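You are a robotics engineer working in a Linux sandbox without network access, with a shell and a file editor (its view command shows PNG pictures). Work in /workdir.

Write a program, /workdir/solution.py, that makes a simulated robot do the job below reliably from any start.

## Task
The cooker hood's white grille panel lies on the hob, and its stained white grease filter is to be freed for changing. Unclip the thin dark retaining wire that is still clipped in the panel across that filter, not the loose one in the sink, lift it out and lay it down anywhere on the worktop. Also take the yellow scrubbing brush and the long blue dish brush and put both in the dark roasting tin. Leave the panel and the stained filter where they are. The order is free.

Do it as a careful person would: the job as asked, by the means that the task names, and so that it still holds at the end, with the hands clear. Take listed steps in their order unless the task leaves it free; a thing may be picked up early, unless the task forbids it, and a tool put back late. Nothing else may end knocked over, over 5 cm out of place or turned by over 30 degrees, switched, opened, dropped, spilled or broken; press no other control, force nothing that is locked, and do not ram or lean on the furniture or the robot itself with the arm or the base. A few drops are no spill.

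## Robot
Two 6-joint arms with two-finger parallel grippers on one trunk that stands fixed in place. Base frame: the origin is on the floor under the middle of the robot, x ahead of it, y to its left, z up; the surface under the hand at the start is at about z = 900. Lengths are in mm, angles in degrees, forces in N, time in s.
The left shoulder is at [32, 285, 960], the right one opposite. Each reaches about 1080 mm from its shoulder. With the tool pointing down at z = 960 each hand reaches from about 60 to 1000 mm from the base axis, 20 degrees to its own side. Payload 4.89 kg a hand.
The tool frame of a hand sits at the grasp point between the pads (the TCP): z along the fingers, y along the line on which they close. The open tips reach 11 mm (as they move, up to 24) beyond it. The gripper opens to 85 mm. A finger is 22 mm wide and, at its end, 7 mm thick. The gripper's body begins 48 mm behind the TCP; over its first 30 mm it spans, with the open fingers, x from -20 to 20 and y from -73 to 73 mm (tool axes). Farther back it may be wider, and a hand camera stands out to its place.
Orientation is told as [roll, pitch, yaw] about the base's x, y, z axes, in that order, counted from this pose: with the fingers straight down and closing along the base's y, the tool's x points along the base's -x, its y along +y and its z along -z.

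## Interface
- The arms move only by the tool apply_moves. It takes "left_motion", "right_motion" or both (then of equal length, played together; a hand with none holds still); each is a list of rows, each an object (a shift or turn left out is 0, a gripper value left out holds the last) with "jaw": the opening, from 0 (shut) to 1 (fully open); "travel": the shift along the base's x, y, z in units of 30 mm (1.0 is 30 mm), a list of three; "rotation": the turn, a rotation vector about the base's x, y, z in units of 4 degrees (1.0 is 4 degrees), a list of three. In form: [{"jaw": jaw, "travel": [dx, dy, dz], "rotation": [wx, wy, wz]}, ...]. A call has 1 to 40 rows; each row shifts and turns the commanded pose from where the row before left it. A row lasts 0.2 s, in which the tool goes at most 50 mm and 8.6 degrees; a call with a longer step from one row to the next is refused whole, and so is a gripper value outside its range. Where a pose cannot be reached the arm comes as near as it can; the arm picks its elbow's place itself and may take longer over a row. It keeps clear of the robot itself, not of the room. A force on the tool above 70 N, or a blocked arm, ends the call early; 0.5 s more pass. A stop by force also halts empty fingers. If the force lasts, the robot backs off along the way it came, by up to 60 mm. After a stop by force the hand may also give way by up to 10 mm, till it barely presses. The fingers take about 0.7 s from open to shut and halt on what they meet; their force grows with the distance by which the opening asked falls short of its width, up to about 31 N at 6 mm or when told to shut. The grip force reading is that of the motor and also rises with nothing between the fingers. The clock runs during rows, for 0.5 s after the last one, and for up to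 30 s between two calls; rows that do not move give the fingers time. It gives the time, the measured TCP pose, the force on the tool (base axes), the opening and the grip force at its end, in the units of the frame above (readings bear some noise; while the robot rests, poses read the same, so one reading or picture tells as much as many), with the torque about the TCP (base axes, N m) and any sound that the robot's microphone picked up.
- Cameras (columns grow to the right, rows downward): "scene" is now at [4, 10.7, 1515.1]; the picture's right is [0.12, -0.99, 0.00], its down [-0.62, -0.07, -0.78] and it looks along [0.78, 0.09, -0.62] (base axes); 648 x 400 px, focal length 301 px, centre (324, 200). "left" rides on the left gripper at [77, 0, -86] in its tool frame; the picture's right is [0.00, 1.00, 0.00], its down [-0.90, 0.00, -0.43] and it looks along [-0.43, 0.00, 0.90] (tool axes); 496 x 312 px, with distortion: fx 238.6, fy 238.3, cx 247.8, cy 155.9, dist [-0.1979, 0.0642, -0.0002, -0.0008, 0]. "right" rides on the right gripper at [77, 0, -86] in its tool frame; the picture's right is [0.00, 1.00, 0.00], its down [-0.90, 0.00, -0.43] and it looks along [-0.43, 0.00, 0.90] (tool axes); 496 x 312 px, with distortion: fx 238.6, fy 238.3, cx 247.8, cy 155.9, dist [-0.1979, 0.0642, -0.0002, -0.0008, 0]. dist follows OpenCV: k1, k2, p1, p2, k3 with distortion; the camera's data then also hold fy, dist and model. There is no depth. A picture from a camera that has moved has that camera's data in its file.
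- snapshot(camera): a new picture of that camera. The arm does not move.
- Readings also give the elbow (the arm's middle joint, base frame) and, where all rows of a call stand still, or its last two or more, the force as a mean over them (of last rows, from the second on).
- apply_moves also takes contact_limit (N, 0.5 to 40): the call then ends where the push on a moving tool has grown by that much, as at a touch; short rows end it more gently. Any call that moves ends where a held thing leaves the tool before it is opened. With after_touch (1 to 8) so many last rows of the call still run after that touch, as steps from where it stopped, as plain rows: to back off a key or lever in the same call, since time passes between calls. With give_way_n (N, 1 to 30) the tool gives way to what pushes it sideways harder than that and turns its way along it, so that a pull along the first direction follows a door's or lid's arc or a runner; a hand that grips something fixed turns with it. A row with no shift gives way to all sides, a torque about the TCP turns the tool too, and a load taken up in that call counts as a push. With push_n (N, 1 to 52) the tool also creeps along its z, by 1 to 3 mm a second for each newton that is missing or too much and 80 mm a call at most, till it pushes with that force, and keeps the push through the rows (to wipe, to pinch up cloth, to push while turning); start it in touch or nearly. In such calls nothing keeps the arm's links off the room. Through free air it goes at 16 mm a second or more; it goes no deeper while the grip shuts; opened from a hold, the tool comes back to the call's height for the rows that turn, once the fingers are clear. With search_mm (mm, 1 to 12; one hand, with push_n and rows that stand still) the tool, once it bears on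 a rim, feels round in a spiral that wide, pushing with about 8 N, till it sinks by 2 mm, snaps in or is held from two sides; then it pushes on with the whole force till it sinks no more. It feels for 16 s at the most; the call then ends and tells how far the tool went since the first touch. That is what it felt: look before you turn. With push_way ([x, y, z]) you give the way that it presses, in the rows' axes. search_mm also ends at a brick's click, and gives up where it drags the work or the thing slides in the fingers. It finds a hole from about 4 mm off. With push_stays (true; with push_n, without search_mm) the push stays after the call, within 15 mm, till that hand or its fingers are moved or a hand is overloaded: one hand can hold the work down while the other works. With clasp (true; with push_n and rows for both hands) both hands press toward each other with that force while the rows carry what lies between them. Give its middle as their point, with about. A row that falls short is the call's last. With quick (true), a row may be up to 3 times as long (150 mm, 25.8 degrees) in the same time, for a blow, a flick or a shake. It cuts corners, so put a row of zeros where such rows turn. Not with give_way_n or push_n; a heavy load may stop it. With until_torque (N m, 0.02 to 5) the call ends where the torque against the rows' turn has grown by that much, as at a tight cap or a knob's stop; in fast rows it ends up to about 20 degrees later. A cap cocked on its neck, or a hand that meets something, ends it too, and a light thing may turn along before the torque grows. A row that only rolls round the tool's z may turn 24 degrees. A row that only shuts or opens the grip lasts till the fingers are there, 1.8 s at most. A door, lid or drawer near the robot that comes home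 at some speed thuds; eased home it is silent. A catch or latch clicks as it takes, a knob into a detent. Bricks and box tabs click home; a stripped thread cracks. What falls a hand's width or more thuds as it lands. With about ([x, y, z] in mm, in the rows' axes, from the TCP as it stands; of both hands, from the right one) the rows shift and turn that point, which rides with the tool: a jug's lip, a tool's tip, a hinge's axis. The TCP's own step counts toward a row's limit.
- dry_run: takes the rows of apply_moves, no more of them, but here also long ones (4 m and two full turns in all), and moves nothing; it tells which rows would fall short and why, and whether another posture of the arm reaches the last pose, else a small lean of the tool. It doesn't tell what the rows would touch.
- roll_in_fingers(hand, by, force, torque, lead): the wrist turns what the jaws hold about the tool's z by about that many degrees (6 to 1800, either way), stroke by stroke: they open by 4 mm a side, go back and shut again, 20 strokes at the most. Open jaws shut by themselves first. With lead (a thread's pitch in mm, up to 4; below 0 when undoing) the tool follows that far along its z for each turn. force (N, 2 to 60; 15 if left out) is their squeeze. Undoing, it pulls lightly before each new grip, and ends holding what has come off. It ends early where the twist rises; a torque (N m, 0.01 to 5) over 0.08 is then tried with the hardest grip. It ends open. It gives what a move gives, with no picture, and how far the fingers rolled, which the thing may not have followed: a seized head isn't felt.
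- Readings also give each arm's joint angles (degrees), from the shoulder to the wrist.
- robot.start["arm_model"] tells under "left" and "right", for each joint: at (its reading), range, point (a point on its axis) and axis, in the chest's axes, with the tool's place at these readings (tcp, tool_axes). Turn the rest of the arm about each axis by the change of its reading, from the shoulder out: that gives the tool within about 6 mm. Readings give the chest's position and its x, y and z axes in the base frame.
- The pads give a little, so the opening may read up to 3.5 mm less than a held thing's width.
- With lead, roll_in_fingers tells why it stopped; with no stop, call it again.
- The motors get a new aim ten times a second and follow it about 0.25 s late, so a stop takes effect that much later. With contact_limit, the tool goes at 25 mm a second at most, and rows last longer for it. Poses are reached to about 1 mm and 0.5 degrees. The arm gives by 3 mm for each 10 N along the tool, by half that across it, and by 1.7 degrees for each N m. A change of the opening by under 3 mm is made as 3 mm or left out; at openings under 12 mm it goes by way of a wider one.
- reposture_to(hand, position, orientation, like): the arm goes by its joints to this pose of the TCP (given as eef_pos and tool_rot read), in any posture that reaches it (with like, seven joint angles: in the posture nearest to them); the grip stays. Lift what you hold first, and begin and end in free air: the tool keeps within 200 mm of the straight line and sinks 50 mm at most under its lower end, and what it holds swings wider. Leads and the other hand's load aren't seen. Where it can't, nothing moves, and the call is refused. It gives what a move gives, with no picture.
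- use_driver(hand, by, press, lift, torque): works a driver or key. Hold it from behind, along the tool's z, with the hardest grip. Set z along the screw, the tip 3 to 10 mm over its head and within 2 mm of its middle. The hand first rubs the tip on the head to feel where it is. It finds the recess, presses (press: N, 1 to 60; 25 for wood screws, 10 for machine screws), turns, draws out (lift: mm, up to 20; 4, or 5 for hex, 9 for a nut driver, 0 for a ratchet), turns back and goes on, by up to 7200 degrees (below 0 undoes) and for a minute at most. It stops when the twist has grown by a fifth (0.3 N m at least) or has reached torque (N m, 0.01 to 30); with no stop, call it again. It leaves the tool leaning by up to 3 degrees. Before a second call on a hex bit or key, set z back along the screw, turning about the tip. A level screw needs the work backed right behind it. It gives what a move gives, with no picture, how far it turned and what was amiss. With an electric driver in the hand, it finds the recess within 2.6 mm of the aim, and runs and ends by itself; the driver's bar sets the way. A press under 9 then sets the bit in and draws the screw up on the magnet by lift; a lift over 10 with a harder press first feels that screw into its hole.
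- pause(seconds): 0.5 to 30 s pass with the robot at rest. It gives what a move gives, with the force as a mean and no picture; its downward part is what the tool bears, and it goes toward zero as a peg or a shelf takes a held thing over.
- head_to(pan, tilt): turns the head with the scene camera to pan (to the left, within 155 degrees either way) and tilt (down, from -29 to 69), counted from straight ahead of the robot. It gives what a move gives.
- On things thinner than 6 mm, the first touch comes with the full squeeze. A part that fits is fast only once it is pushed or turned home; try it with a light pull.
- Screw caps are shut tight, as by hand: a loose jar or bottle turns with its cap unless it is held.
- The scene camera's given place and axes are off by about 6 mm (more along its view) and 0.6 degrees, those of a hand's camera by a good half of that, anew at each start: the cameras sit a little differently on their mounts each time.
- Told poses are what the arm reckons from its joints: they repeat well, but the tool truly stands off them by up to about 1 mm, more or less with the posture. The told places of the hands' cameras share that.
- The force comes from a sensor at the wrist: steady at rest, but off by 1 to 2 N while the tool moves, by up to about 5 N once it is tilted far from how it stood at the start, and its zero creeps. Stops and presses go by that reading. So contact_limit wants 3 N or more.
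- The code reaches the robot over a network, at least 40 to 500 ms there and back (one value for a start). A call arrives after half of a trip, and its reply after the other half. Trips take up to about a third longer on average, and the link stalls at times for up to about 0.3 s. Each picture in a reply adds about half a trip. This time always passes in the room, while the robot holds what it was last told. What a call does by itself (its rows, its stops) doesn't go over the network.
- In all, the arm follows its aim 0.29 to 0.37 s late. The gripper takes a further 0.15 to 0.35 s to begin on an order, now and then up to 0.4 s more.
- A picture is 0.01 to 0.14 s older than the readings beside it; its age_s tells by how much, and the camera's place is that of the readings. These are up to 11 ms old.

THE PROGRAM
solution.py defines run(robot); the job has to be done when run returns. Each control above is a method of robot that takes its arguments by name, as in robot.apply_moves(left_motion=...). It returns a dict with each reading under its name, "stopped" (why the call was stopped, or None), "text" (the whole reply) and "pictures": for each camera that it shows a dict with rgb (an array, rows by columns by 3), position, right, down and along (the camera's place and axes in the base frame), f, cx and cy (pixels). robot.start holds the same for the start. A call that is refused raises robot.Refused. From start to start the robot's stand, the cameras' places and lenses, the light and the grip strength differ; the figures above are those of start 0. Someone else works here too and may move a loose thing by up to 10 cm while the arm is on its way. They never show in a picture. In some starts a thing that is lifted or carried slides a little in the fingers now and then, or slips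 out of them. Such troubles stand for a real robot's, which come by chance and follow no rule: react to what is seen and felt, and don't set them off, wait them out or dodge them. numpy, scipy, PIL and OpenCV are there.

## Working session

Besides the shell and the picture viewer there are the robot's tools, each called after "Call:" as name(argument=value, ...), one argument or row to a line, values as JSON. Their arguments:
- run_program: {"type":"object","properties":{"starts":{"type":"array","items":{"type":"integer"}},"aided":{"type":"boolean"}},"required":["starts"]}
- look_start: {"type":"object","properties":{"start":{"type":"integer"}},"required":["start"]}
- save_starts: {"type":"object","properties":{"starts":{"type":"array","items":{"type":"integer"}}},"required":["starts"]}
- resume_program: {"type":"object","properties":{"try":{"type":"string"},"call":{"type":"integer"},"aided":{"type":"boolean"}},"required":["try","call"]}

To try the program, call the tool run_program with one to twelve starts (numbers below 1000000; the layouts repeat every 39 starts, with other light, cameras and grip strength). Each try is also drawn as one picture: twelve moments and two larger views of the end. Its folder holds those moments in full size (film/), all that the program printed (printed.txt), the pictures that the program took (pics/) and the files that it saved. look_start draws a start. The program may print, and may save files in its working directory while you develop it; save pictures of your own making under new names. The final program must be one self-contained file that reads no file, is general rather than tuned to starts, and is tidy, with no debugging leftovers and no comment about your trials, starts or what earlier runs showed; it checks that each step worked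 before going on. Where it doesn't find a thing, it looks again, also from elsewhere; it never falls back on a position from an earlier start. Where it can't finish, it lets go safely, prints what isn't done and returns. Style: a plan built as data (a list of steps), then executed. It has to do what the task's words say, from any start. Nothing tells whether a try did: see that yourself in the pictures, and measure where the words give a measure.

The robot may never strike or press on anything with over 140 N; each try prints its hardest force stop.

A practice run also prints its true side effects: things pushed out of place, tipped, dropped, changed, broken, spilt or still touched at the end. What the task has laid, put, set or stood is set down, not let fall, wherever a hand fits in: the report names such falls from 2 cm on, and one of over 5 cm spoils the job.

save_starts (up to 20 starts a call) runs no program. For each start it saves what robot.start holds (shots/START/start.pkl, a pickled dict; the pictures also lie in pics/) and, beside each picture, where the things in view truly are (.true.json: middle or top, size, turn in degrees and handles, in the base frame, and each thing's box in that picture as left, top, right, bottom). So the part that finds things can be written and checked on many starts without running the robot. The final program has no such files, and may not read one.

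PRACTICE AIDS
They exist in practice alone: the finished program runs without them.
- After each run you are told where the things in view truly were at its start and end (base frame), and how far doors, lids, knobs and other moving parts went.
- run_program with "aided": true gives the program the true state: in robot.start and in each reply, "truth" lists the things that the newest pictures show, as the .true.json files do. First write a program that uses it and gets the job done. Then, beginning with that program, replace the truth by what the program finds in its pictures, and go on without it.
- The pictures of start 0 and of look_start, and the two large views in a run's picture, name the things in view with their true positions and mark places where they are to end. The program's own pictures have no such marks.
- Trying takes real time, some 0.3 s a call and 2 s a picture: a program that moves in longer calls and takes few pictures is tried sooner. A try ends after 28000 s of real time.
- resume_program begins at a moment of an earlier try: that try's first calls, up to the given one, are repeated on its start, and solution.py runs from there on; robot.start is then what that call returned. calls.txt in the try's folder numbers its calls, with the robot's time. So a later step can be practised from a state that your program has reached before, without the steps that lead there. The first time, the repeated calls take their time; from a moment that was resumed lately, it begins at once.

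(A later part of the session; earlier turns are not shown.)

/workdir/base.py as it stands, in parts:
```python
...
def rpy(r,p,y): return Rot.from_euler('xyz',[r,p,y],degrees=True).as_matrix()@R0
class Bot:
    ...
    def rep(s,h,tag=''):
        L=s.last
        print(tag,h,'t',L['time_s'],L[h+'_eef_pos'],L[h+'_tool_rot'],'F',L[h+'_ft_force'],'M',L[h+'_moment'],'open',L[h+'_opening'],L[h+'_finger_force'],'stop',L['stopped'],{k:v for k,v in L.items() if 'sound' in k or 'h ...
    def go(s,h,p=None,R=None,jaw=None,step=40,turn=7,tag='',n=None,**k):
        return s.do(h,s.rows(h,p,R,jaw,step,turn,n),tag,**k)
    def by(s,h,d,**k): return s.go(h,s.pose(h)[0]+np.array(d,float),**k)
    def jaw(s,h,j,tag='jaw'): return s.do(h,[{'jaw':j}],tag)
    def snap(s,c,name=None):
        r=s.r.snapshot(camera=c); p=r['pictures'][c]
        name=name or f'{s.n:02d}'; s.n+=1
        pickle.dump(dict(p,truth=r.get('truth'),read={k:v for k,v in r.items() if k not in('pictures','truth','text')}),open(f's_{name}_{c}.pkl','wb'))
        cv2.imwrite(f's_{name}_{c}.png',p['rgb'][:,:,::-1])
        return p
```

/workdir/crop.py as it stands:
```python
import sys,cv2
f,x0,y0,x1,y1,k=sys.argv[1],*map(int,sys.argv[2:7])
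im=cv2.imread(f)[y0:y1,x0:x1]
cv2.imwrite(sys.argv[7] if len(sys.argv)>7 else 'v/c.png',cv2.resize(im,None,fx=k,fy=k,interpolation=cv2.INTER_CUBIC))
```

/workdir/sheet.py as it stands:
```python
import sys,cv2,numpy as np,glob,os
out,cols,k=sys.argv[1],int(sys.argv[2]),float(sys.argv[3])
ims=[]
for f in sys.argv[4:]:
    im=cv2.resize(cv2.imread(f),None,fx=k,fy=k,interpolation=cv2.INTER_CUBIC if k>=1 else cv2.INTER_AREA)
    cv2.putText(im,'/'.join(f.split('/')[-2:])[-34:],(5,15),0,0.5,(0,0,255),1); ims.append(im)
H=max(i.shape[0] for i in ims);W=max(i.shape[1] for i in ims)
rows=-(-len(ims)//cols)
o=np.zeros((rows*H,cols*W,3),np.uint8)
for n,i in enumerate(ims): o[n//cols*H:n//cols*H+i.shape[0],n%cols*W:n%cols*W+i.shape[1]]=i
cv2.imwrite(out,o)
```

View /workdir/v/a.png

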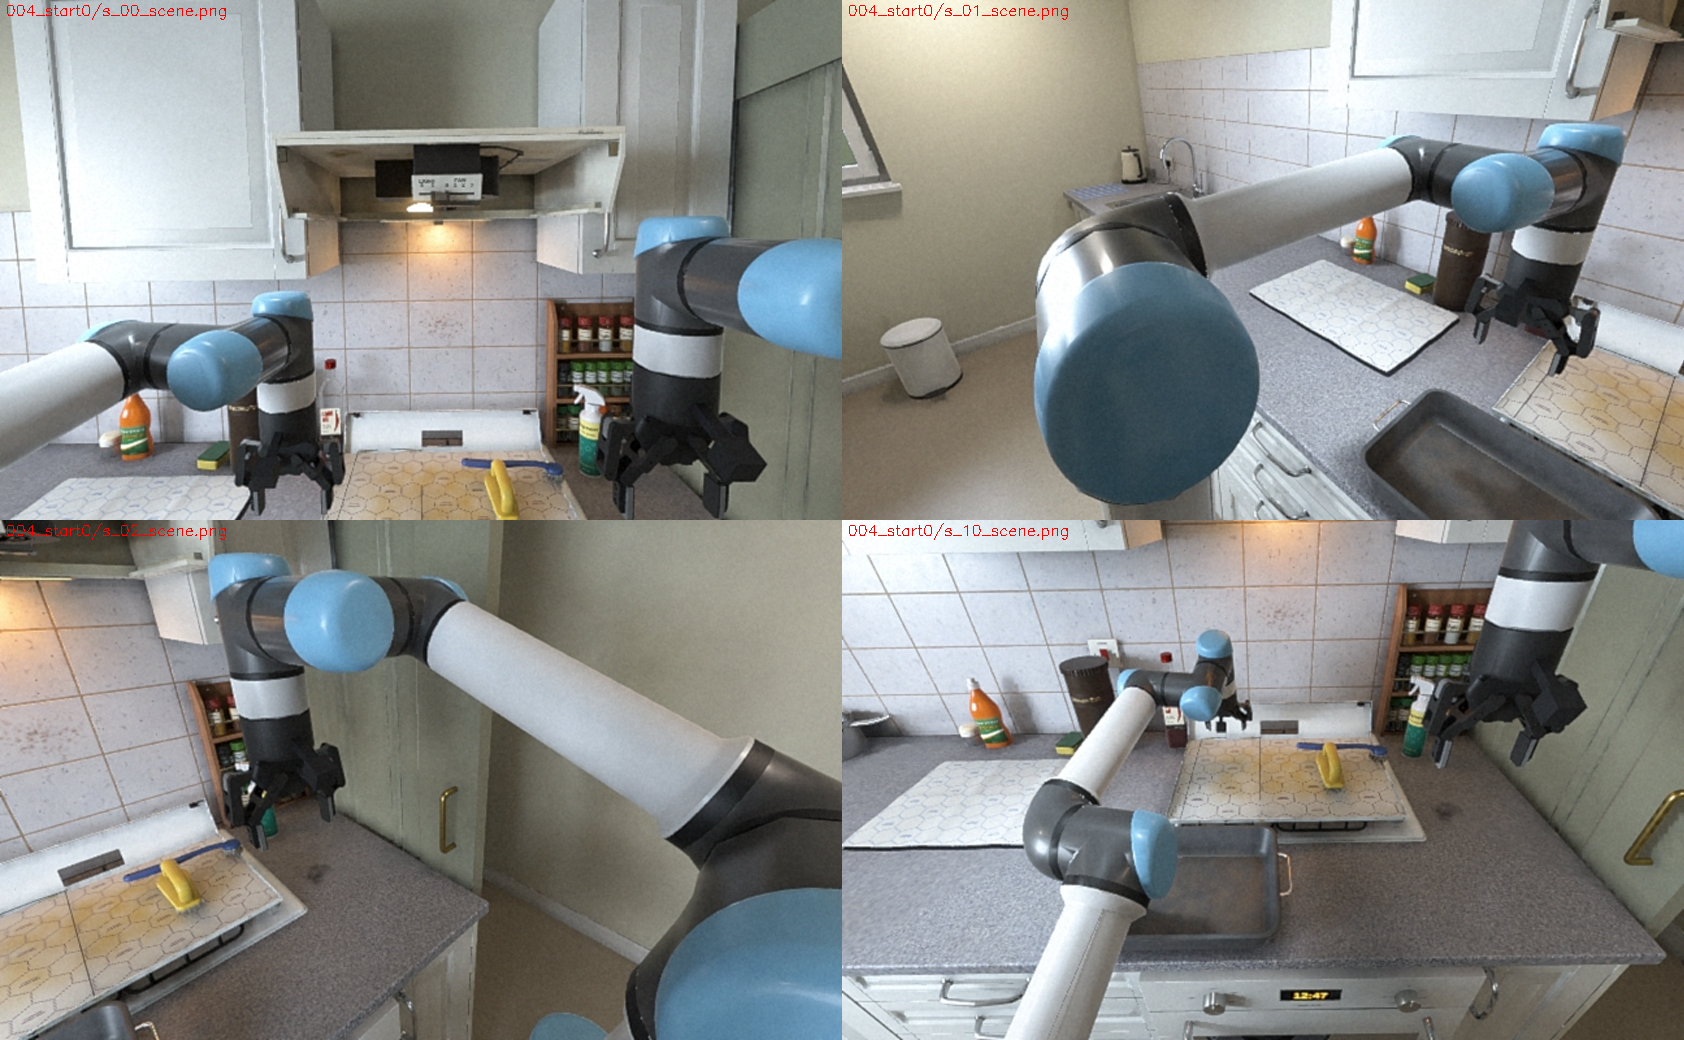

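View /workdir/v/b.png

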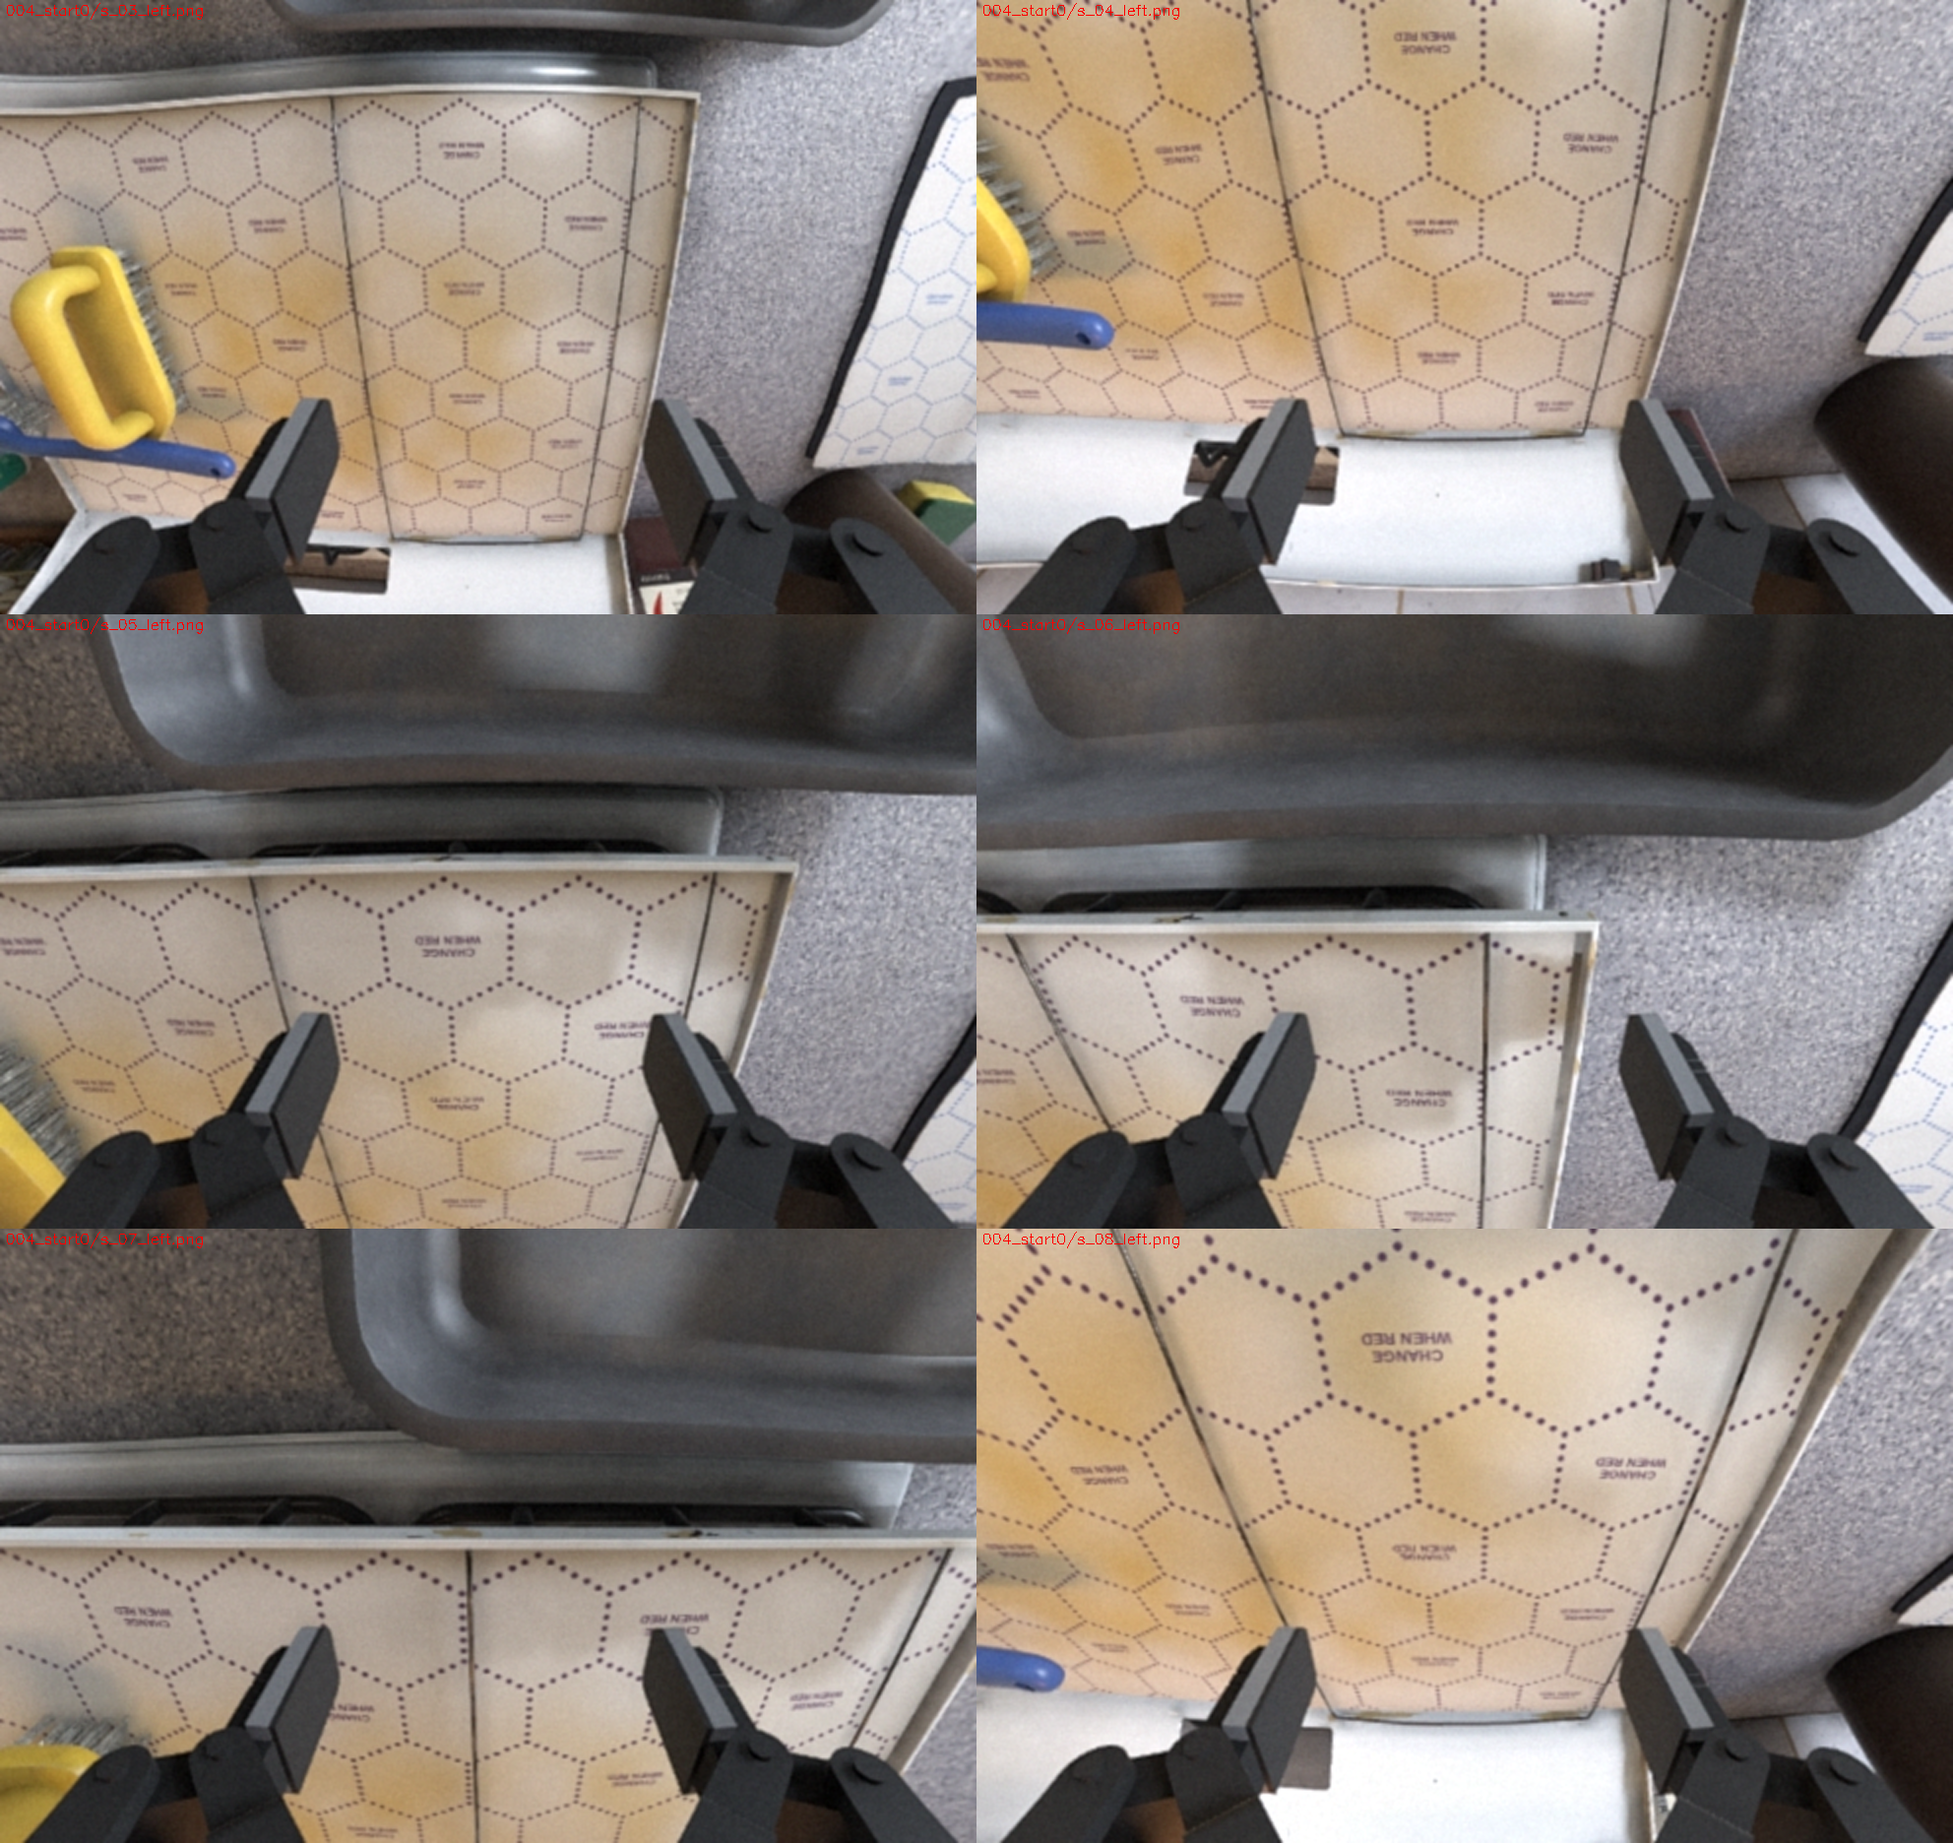

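View /workdir/v/c.png

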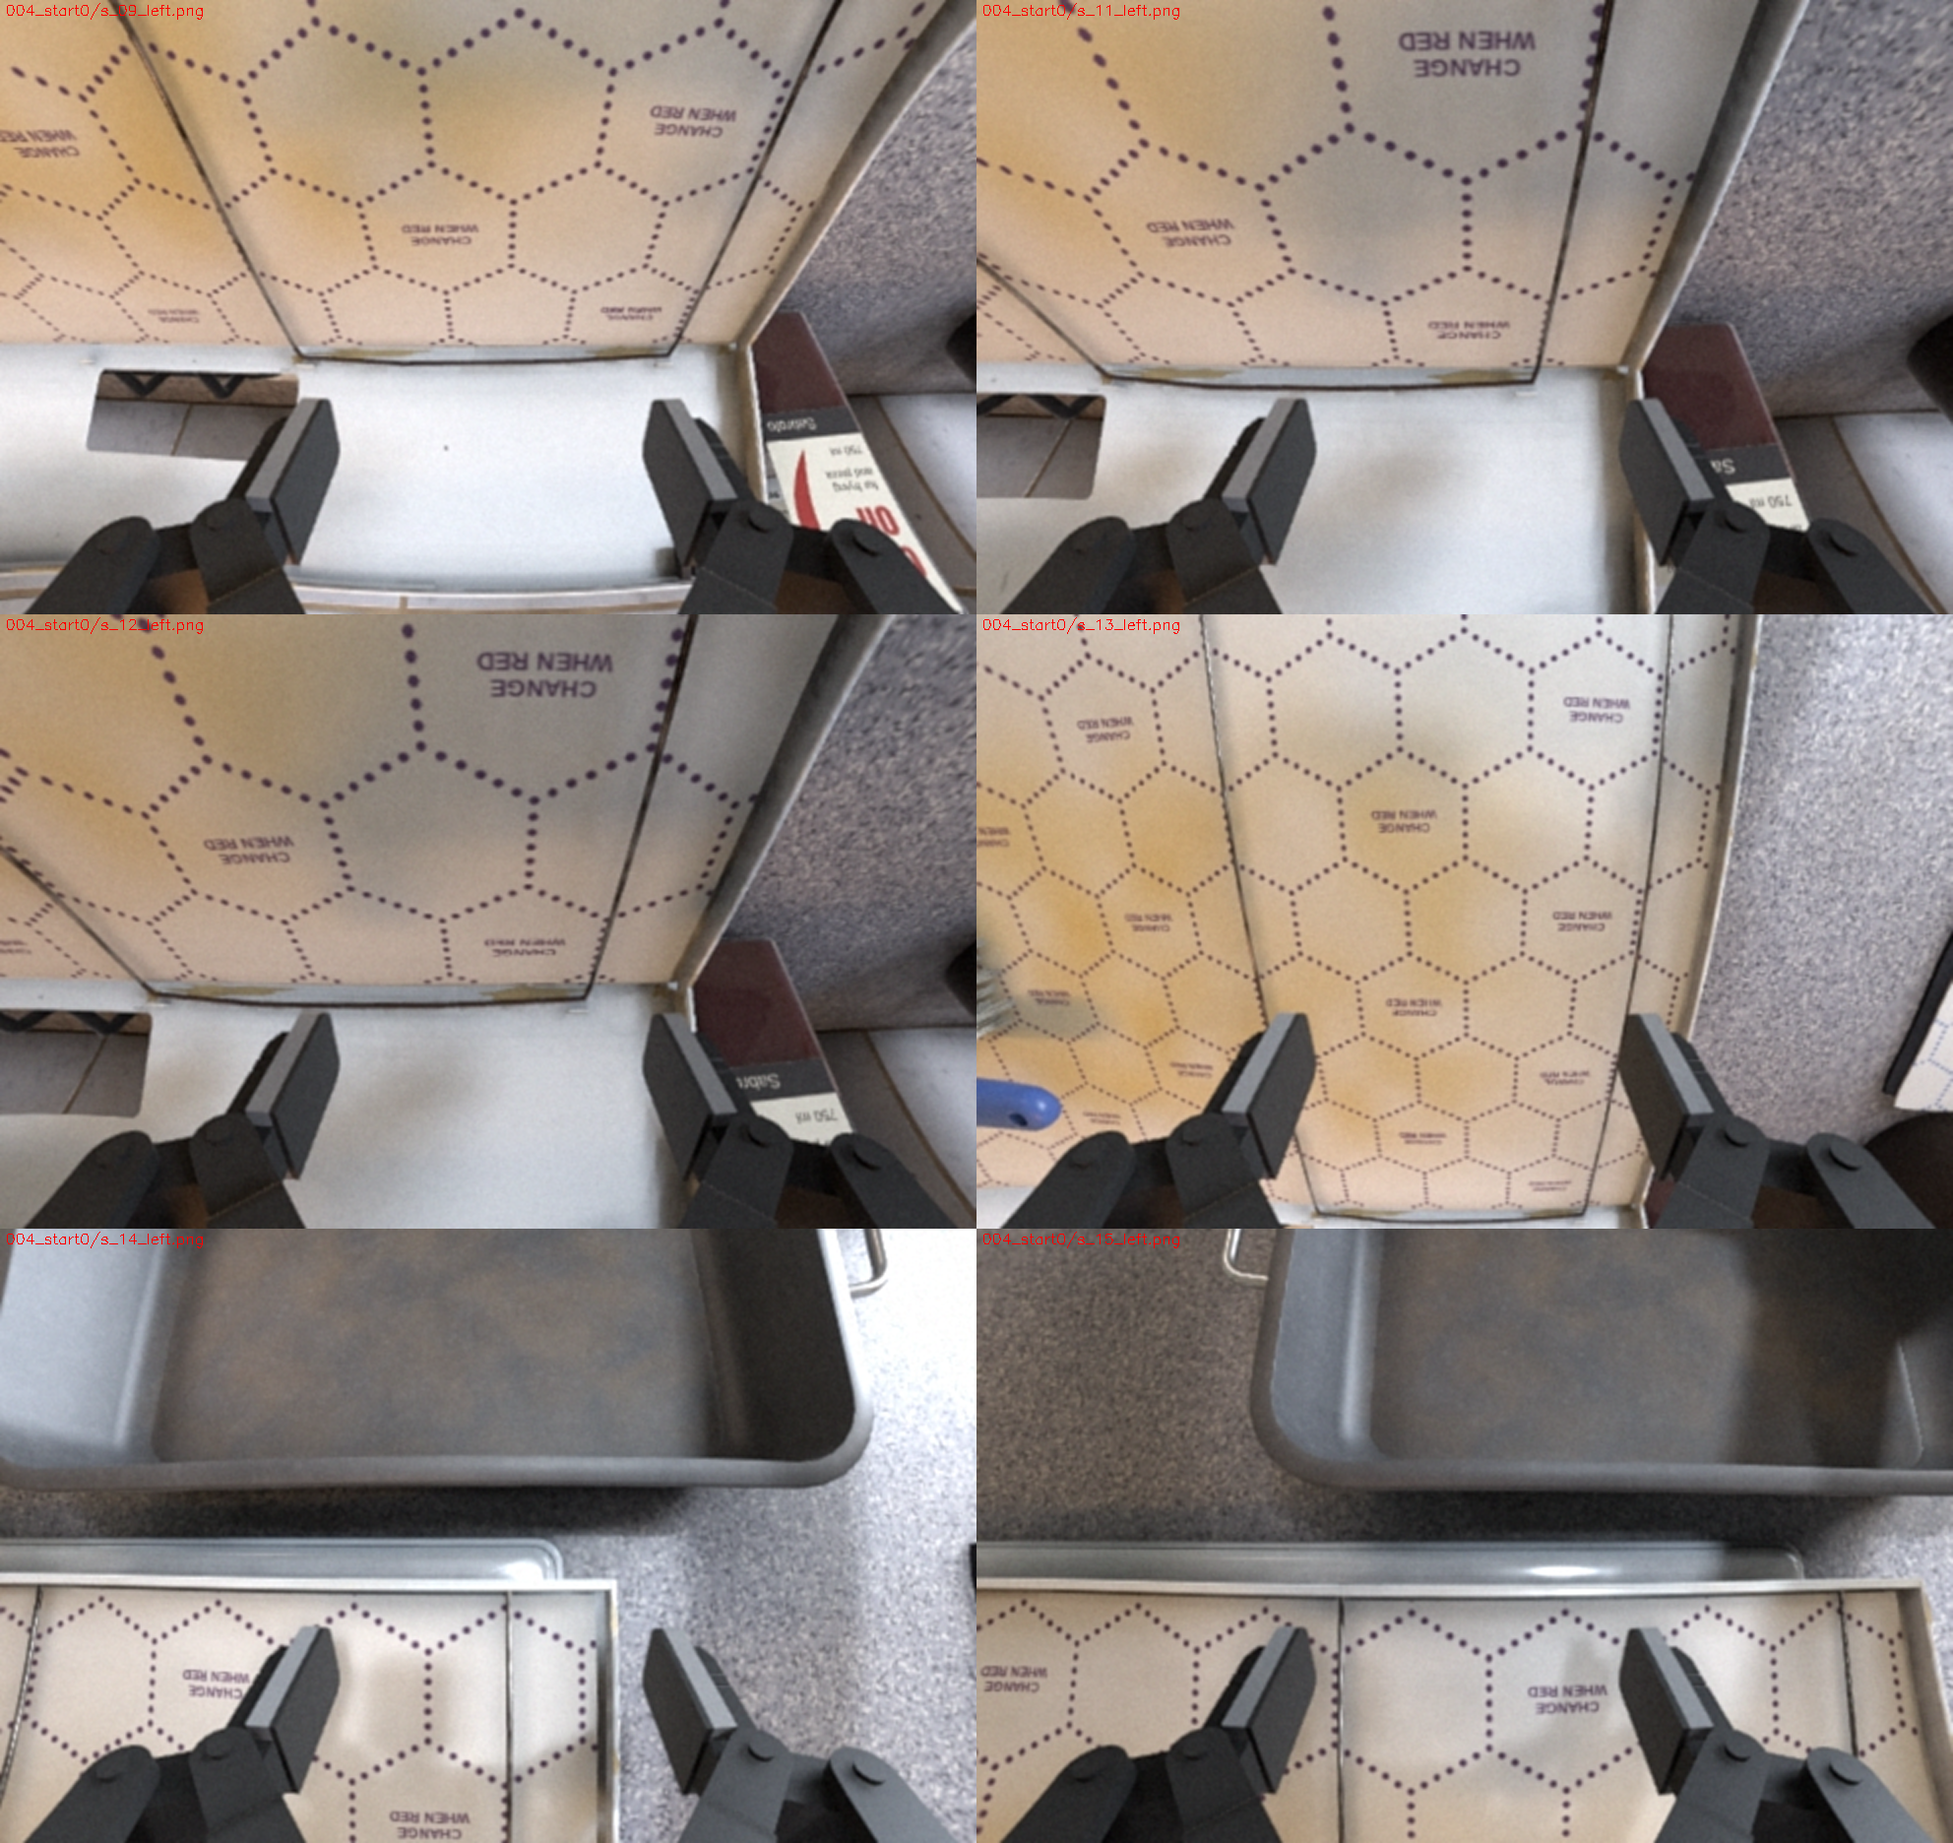

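```bash
cd /workdir; python3 crop.py runs/004_start0/s_12_left.png 40 160 380 230 5 v/c1.png; python3 crop.py runs/004_start0/s_09_left.png 30 150 400 220 5 v/c2.png; python3 crop.py runs/004_start0/s_15_left.png 130 160 500 230 5 v/c3.png;python3 crop.py runs/004_start0/s_07_left.png 130 130 500 200 5 v/c4.png; python3 sheet.py v/c.png 1 1 v/c1.png v/c2.png v/c3.png v/c4.png; python3 -c "
import pickle,glob
seen=set()
for f in sorted(glob.glob('runs/004_start0/s_*.pkl')):
    d=pickle.load(open(f,'rb'))
    T=d['truth']
    for t in (T['things'] if isinstance(T,dict) else T):
        if t['name'] not in seen: seen.add(t['name']); print(t)
"
```

```text
{'name': 'hood grille panel', 'centre': [882.0, -50.0, 998.0], 'size': [545.0, 424.0, 106.0], 'yaw': -90.0, 'tilt': 0, 'foot_top_z': [945.0, 1051.0], 'handles': [[1083.0, -50.0, 1022.0]]}
{'name': 'scrubbing brush', 'centre': [837.0, -170.0, 991.0], 'size': [163.0, 63.0, 84.0], 'yaw': 0.0, 'tilt': 0, 'foot_top_z': [949.0, 1033.0], 'handles': [[827.0, -171.0, 1024.0]]}
{'name': 'roasting tin', 'centre': [505.0, 150.0, 932.0], 'size': [400.0, 270.0, 65.0], 'yaw': -90.0, 'tilt': 0, 'foot_top_z': [900.0, 965.0], 'handles': [[505.0, 347.0, 962.0], [505.0, -47.0, 962.0]]}
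{'name': 'dish brush', 'centre': [917.0, -217.0, 990.0], 'size': [250.0, 50.0, 39.0], 'yaw': -92.0, 'tilt': 10, 'foot_top_z': [948.0, 1032.0], 'handles': [[918.0, -152.0, 995.0]]}
{'name': 'oven mode dial', 'centre': [347.0, 92.0, 806.0], 'handles': [[344.0, 92.0, 806.0]], 'moves': 'turns', 'axis': [1.0, 0.0, 0.0], 'pivot': [358.0, 92.0, 806.0], 'now': 0.0, 'shut_open': [0.0, 270.0]}
{'name': 'retaining wire', 'centre': [861.0, 97.0, 954.0], 'size': [182.0, 378.0, 8.0], 'yaw': -90.0, 'tilt': 0, 'foot_top_z': [950.0, 958.0]}
{'name': 'left pan support', 'centre': [900.0, 84.0, 925.0], 'size': [225.0, 461.0, 44.0], 'yaw': -90.0, 'tilt': 0, 'foot_top_z': [903.0, 947.0]}
{'name': 'used grease filter', 'centre': [860.0, -50.0, 948.0], 'corners': [[1045.0, -317.0, 948.0], [1045.0, 216.0, 948.0], [675.0, 216.0, 948.0], [675.0, -317.0, 948.0]], 'top_z': 949.0, 'own_corners': [[675.0, 216.0, 948.0], [675.0, -317.0, 948.0], [1045.0, -317.0, 948.0], [1045.0, 216.0, 948.0]], 'lies_open': 1.0}
{'name': 'right pan support', 'centre': [898.0, -133.0, 925.0], 'size': [219.0, 465.0, 44.0], 'yaw': -90.0, 'tilt': 0, 'foot_top_z': [903.0, 947.0]}
{'name': 'chilli oil bottle', 'centre': [1113.0, 268.0, 1044.0], 'size': [73.0, 73.0, 288.0], 'yaw': -86.0, 'tilt': 0, 'foot_top_z': [900.0, 1188.0]}
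{'name': 'right slide bolt', 'centre': [1089.0, 194.0, 1038.0], 'handles': [[1095.0, 192.0, 1034.0]], 'moves': 'slides', 'axis': [0.0, 1.0, 0.0], 'now': 0.0, 'shut_open': [0.0, 12.0]}
{'name': 'front left knob', 'centre': [715.0, -312.0, 920.0], 'handles': [[715.0, -312.0, 928.0]], 'moves': 'turns', 'axis': [0.0, 0.0, 1.0], 'pivot': [715.0, -312.0, 911.0], 'now': 0.0, 'shut_open': [0.0, 170.0]}
{'name': 'spaghetti tin', 'centre': [1088.0, 495.0, 1037.0], 'size': [120.0, 120.0, 275.0], 'yaw': -90.0, 'tilt': 0, 'foot_top_z': [900.0, 1175.0]}
{'name': 'oil bottle cap', 'centre': [1113.0, 268.0, 1180.0], 'size': [33.0, 33.0, 22.0], 'yaw': -86.0, 'tilt': 0, 'foot_top_z': [1169.0, 1191.0]}
{'name': 'spaghetti tin lid', 'centre': [1088.0, 495.0, 1169.0], 'size': [131.0, 127.0, 18.0], 'yaw': -90.0, 'tilt': 0, 'foot_top_z': [1160.0, 1178.0]}
{'name': 'hood isolator switch', 'centre': [1185.0, 470.0, 1169.0], 'moves': 'turns', 'axis': [0.0, -1.0, 0.0], 'pivot': [1188.0, 470.0, 1170.0], 'now': 9.0, 'shut_open': [-9.0, 9.0]}
{'name': 'top drawer unit drawer', 'centre': [607.0, 523.0, 778.0], 'handles': [[360.0, 523.0, 796.0]], 'moves': 'slides', 'axis': [-1.0, 0.0, 0.0], 'now': 0.0, 'shut_open': [0.0, 475.0]}
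```

View /workdir/v/c.png

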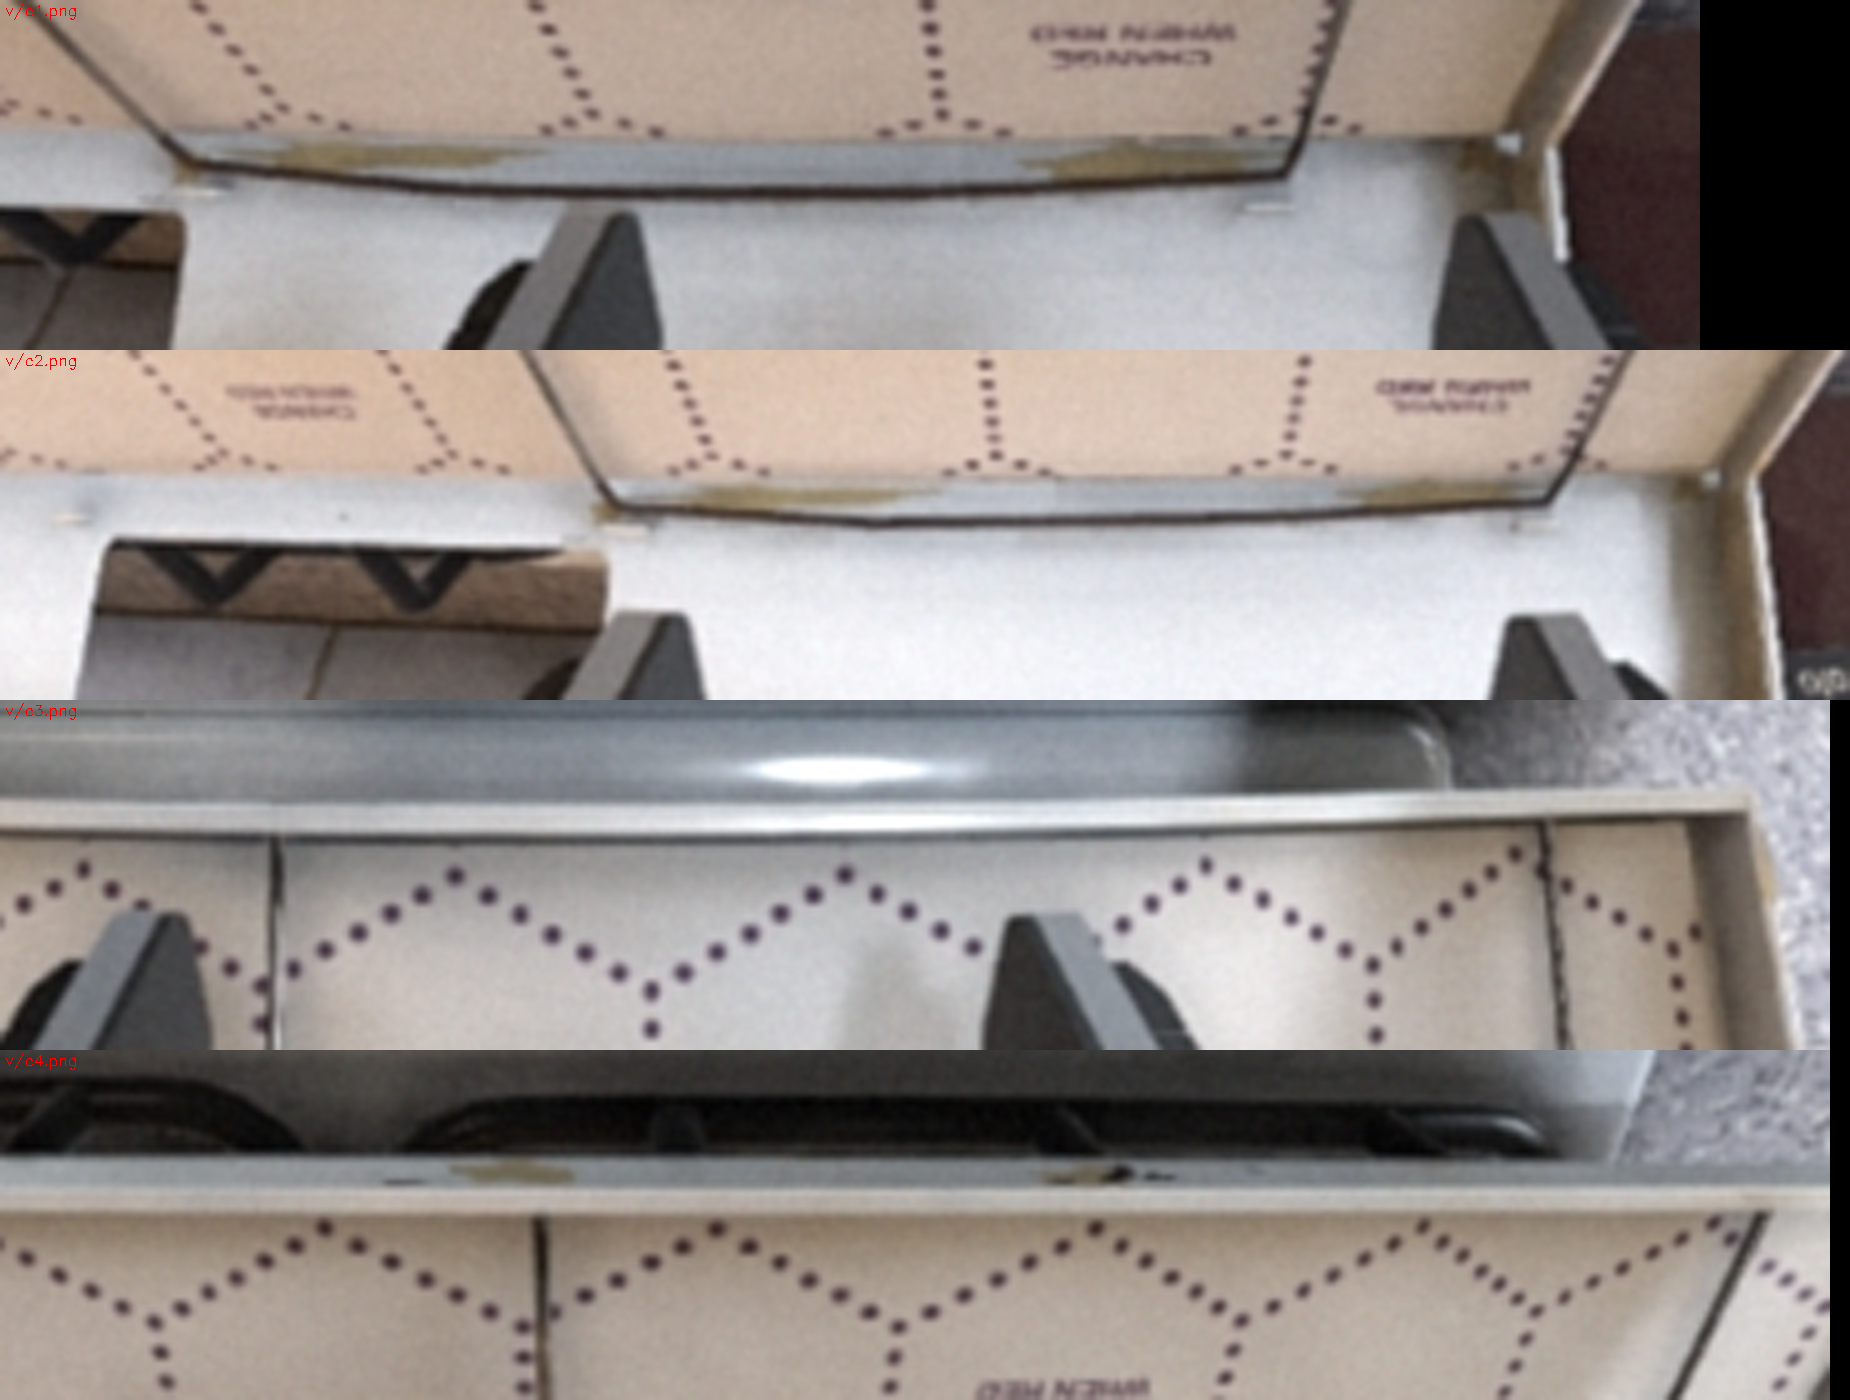

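```bash
cd /workdir; cat > cam.py <<'E'
import numpy as np, cv2, pickle, json
def ld(f):
    if f.endswith('.pkl'): return pickle.load(open(f,'rb'))
    d=json.load(open(f[:-4]+'.json')); d['rgb']=cv2.imread(f)[:,:,::-1].copy()
    for k in('position','right','down','along','dist'):
        if k in d: d[k]=np.array(d[k],float)
    return d
def proj(p,P):
    P=np.asarray(P,float)-p['position']
    z=P@p['along']; x=P@p['right']/z; y=P@p['down']/z
    if 'dist' in p:
        k1,k2,p1,p2,k3=p['dist']; r=x*x+y*y; f=1+r*(k1+r*(k2+r*k3))
        x,y=x*f+2*p1*x*y+p2*(r+2*x*x),y*f+p1*(r+2*y*y)+2*p2*x*y
    return np.stack([p['cx']+p['f']*x,p['cy']+p.get('fy',p['f'])*y],-1)
def ray(p,uv):
    uv=np.asarray(uv,float).reshape(-1,2)
    K=np.array([[p['f'],0,p['cx']],[0,p.get('fy',p['f']),p['cy']],[0,0,1]])
    n=cv2.undistortPointsIter(uv[:,None],K,np.array(p.get('dist',np.zeros(5)),float),None,None,(3,40,1e-8))[:,0]
    return n[:,:1]*p['right']+n[:,1:]*p['down']+p['along']
def onz(p,uv,z):
    r=ray(p,uv); return p['position']+r*((z-p['position'][2])/r[:,2:])
def tri(obs):
    A=np.zeros((3,3));b=np.zeros(3)
    for p,uv in obs:
        r=ray(p,uv)[0]; r/=np.linalg.norm(r); M=np.eye(3)-np.outer(r,r); A+=M; b+=M@p['position']
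    return np.linalg.solve(A,b)
def ortho(p,x0,x1,y0,y1,z,s):
    X,Y=np.meshgrid(np.arange(x1,x0,-s),np.arange(y1,y0,-s),indexing='ij')
    uv=proj(p,np.stack([X,Y,np.full_like(X,z)],-1)).astype(np.float32)
    return cv2.remap(p['rgb'],uv[...,0],uv[...,1],cv2.INTER_CUBIC)
E
python3 -c "
from cam import *
L=lambda n: ld(f'runs/004_start0/s_{n:02d}_left.pkl')
a,b,c=L(12),L(9),L(4)
A=lambda x,y:(a,(40+x/5-.5,160+y/5-.5)); B=lambda x,y:(b,(30+x/5-.5,150+(y-350)/5-.5))
print('corner R',tri([A(192,162),B(620,506),(c,((1364-992)/2-.5,442/2-.5))]))
print('corner L',tri([A(1287,174),B(1548,502),(c,((1609-992)/2-.5,441/2-.5))]))
print('tab R',tri([A(197,191),B(630,530)]),'tab L',tri([A(1268,209),B(1535,526)]))
for z in(951,954,957): print(z,onz(a,A(740,194)[1],z),onz(b,B(1080,522)[1],z),onz(c,((1487-992)/2-.5,446/2-.5),z))
ims=[ortho(L(n),640.,1100.,-60.,260.,950.,.5) for n in (3,4,5,8)]
cv2.imwrite('v/c.png',np.hstack(ims[:3])[:,:,::-1])
"
```

```text
corner R [1054.68089926   12.88686064  956.25589371]
corner L [1053.3806045   185.37289916  956.83982312]
tab R [1054.88124923   16.01769509  961.34324669] tab L [1054.03867312  181.49430391  962.022773  ]
951 [[1069.09489512  101.06364698  951.        ]] [[1067.7440471    98.40350687  951.        ]] [[1063.83739722  100.04957     951.        ]]
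954 [[1063.76852901  102.61798704  954.        ]] [[1063.05396518   98.45673368  954.        ]] [[1060.12318558  100.06110908  954.        ]]
957 [[1058.44216289  104.17232709  957.        ]] [[1058.36388326   98.5099605   957.        ]] [[1056.40897395  100.07264816  957.        ]]
```

View /workdir/v/c.png

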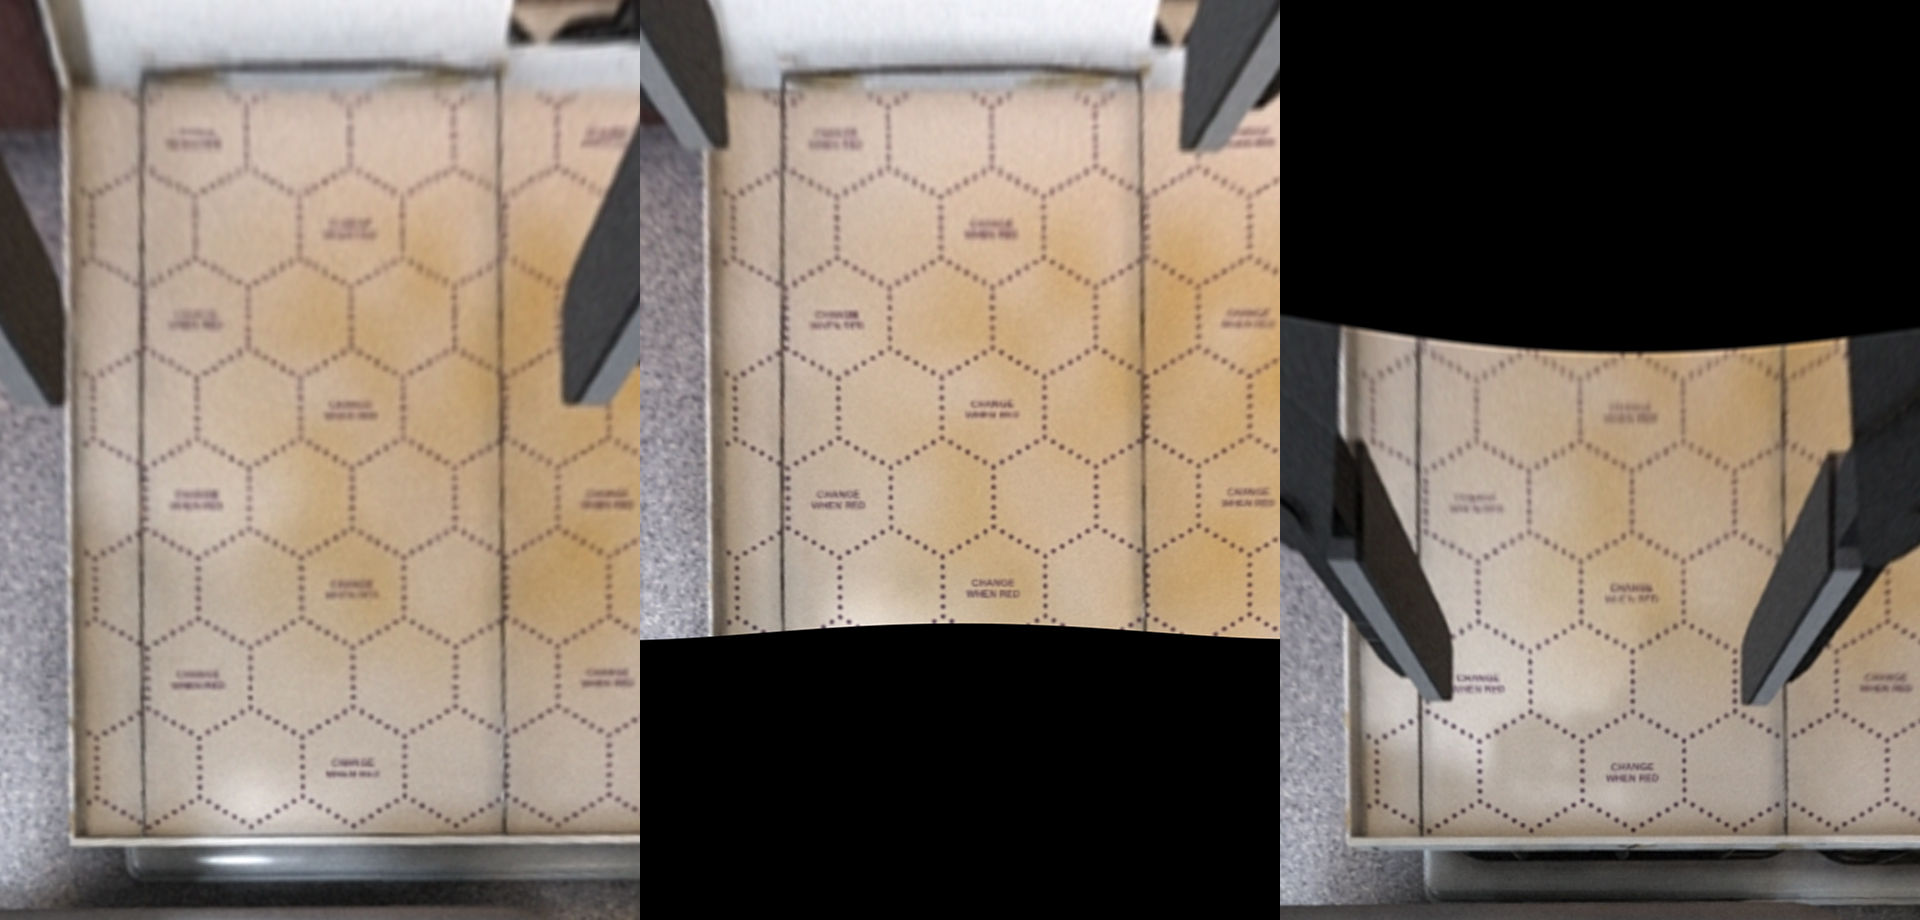

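```bash
cd /workdir; python3 - <<'E'
s=open('base.py').read()
s=s.replace("""{k:v for k,v in L.items() if 'sound' in k or 'heard' in k or 'micro' in k},'el',L[h+'_elbow'])""","""[l for l in L['text'].split('\\n') if not l.startswith(('left','right','time_s','chest','head','truth'))][:3])
        for t in s.things():
            if t['name'] in s.watch: print('      ',t['name'],t['centre'],t.get('yaw'),t.get('tilt'),t.get('foot_top_z'))
    watch=('retaining wire','hood grille panel')
    def things(s):
        T=s.last.get('truth') or []
        return T['things'] if isinstance(T,dict) else T""")
open('base.py','w').write(s)
E
cat base.py > solution.py; cat >> solution.py <<'E'
def run(robot):
    b=Bot(robot); h='left'
    robot.head_to(pan=5,tilt=35)
    b.go(h,[800,160,1060],rpy(0,0,0),jaw=0.0); b.jaw(h,0); b.snap(h)
    b.go(h,[800,160,985]); b.snap(h)
    b.by(h,[0,0,-25],step=1,contact_limit=4,tag='touch')
    b.last=robot.pause(seconds=0.5); b.rep(h)
    b.by(h,[0,0,10],jaw=0.18); b.jaw(h,0.18)
    b.by(h,[0,0,-25],step=1,contact_limit=4,tag='touch')
    b.last=robot.pause(seconds=0.5); b.rep(h)
    b.by(h,[0,0,10])
    b.go(h,[800,187,985]); b.snap(h)
    b.by(h,[0,0,-25],step=1,contact_limit=4,tag='touch')
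    b.last=robot.pause(seconds=0.5); b.rep(h)
    b.snap(h)
    b.by(h,[0,0,1.0]); b.last=robot.pause(seconds=0.5); b.rep(h)
    b.jaw(h,0); b.snap(h)
    for i in range(8):
        b.by(h,[0,0,2],tag='up')
    b.snap(h); b.snap('scene')
E
```

```text
(no output)
```

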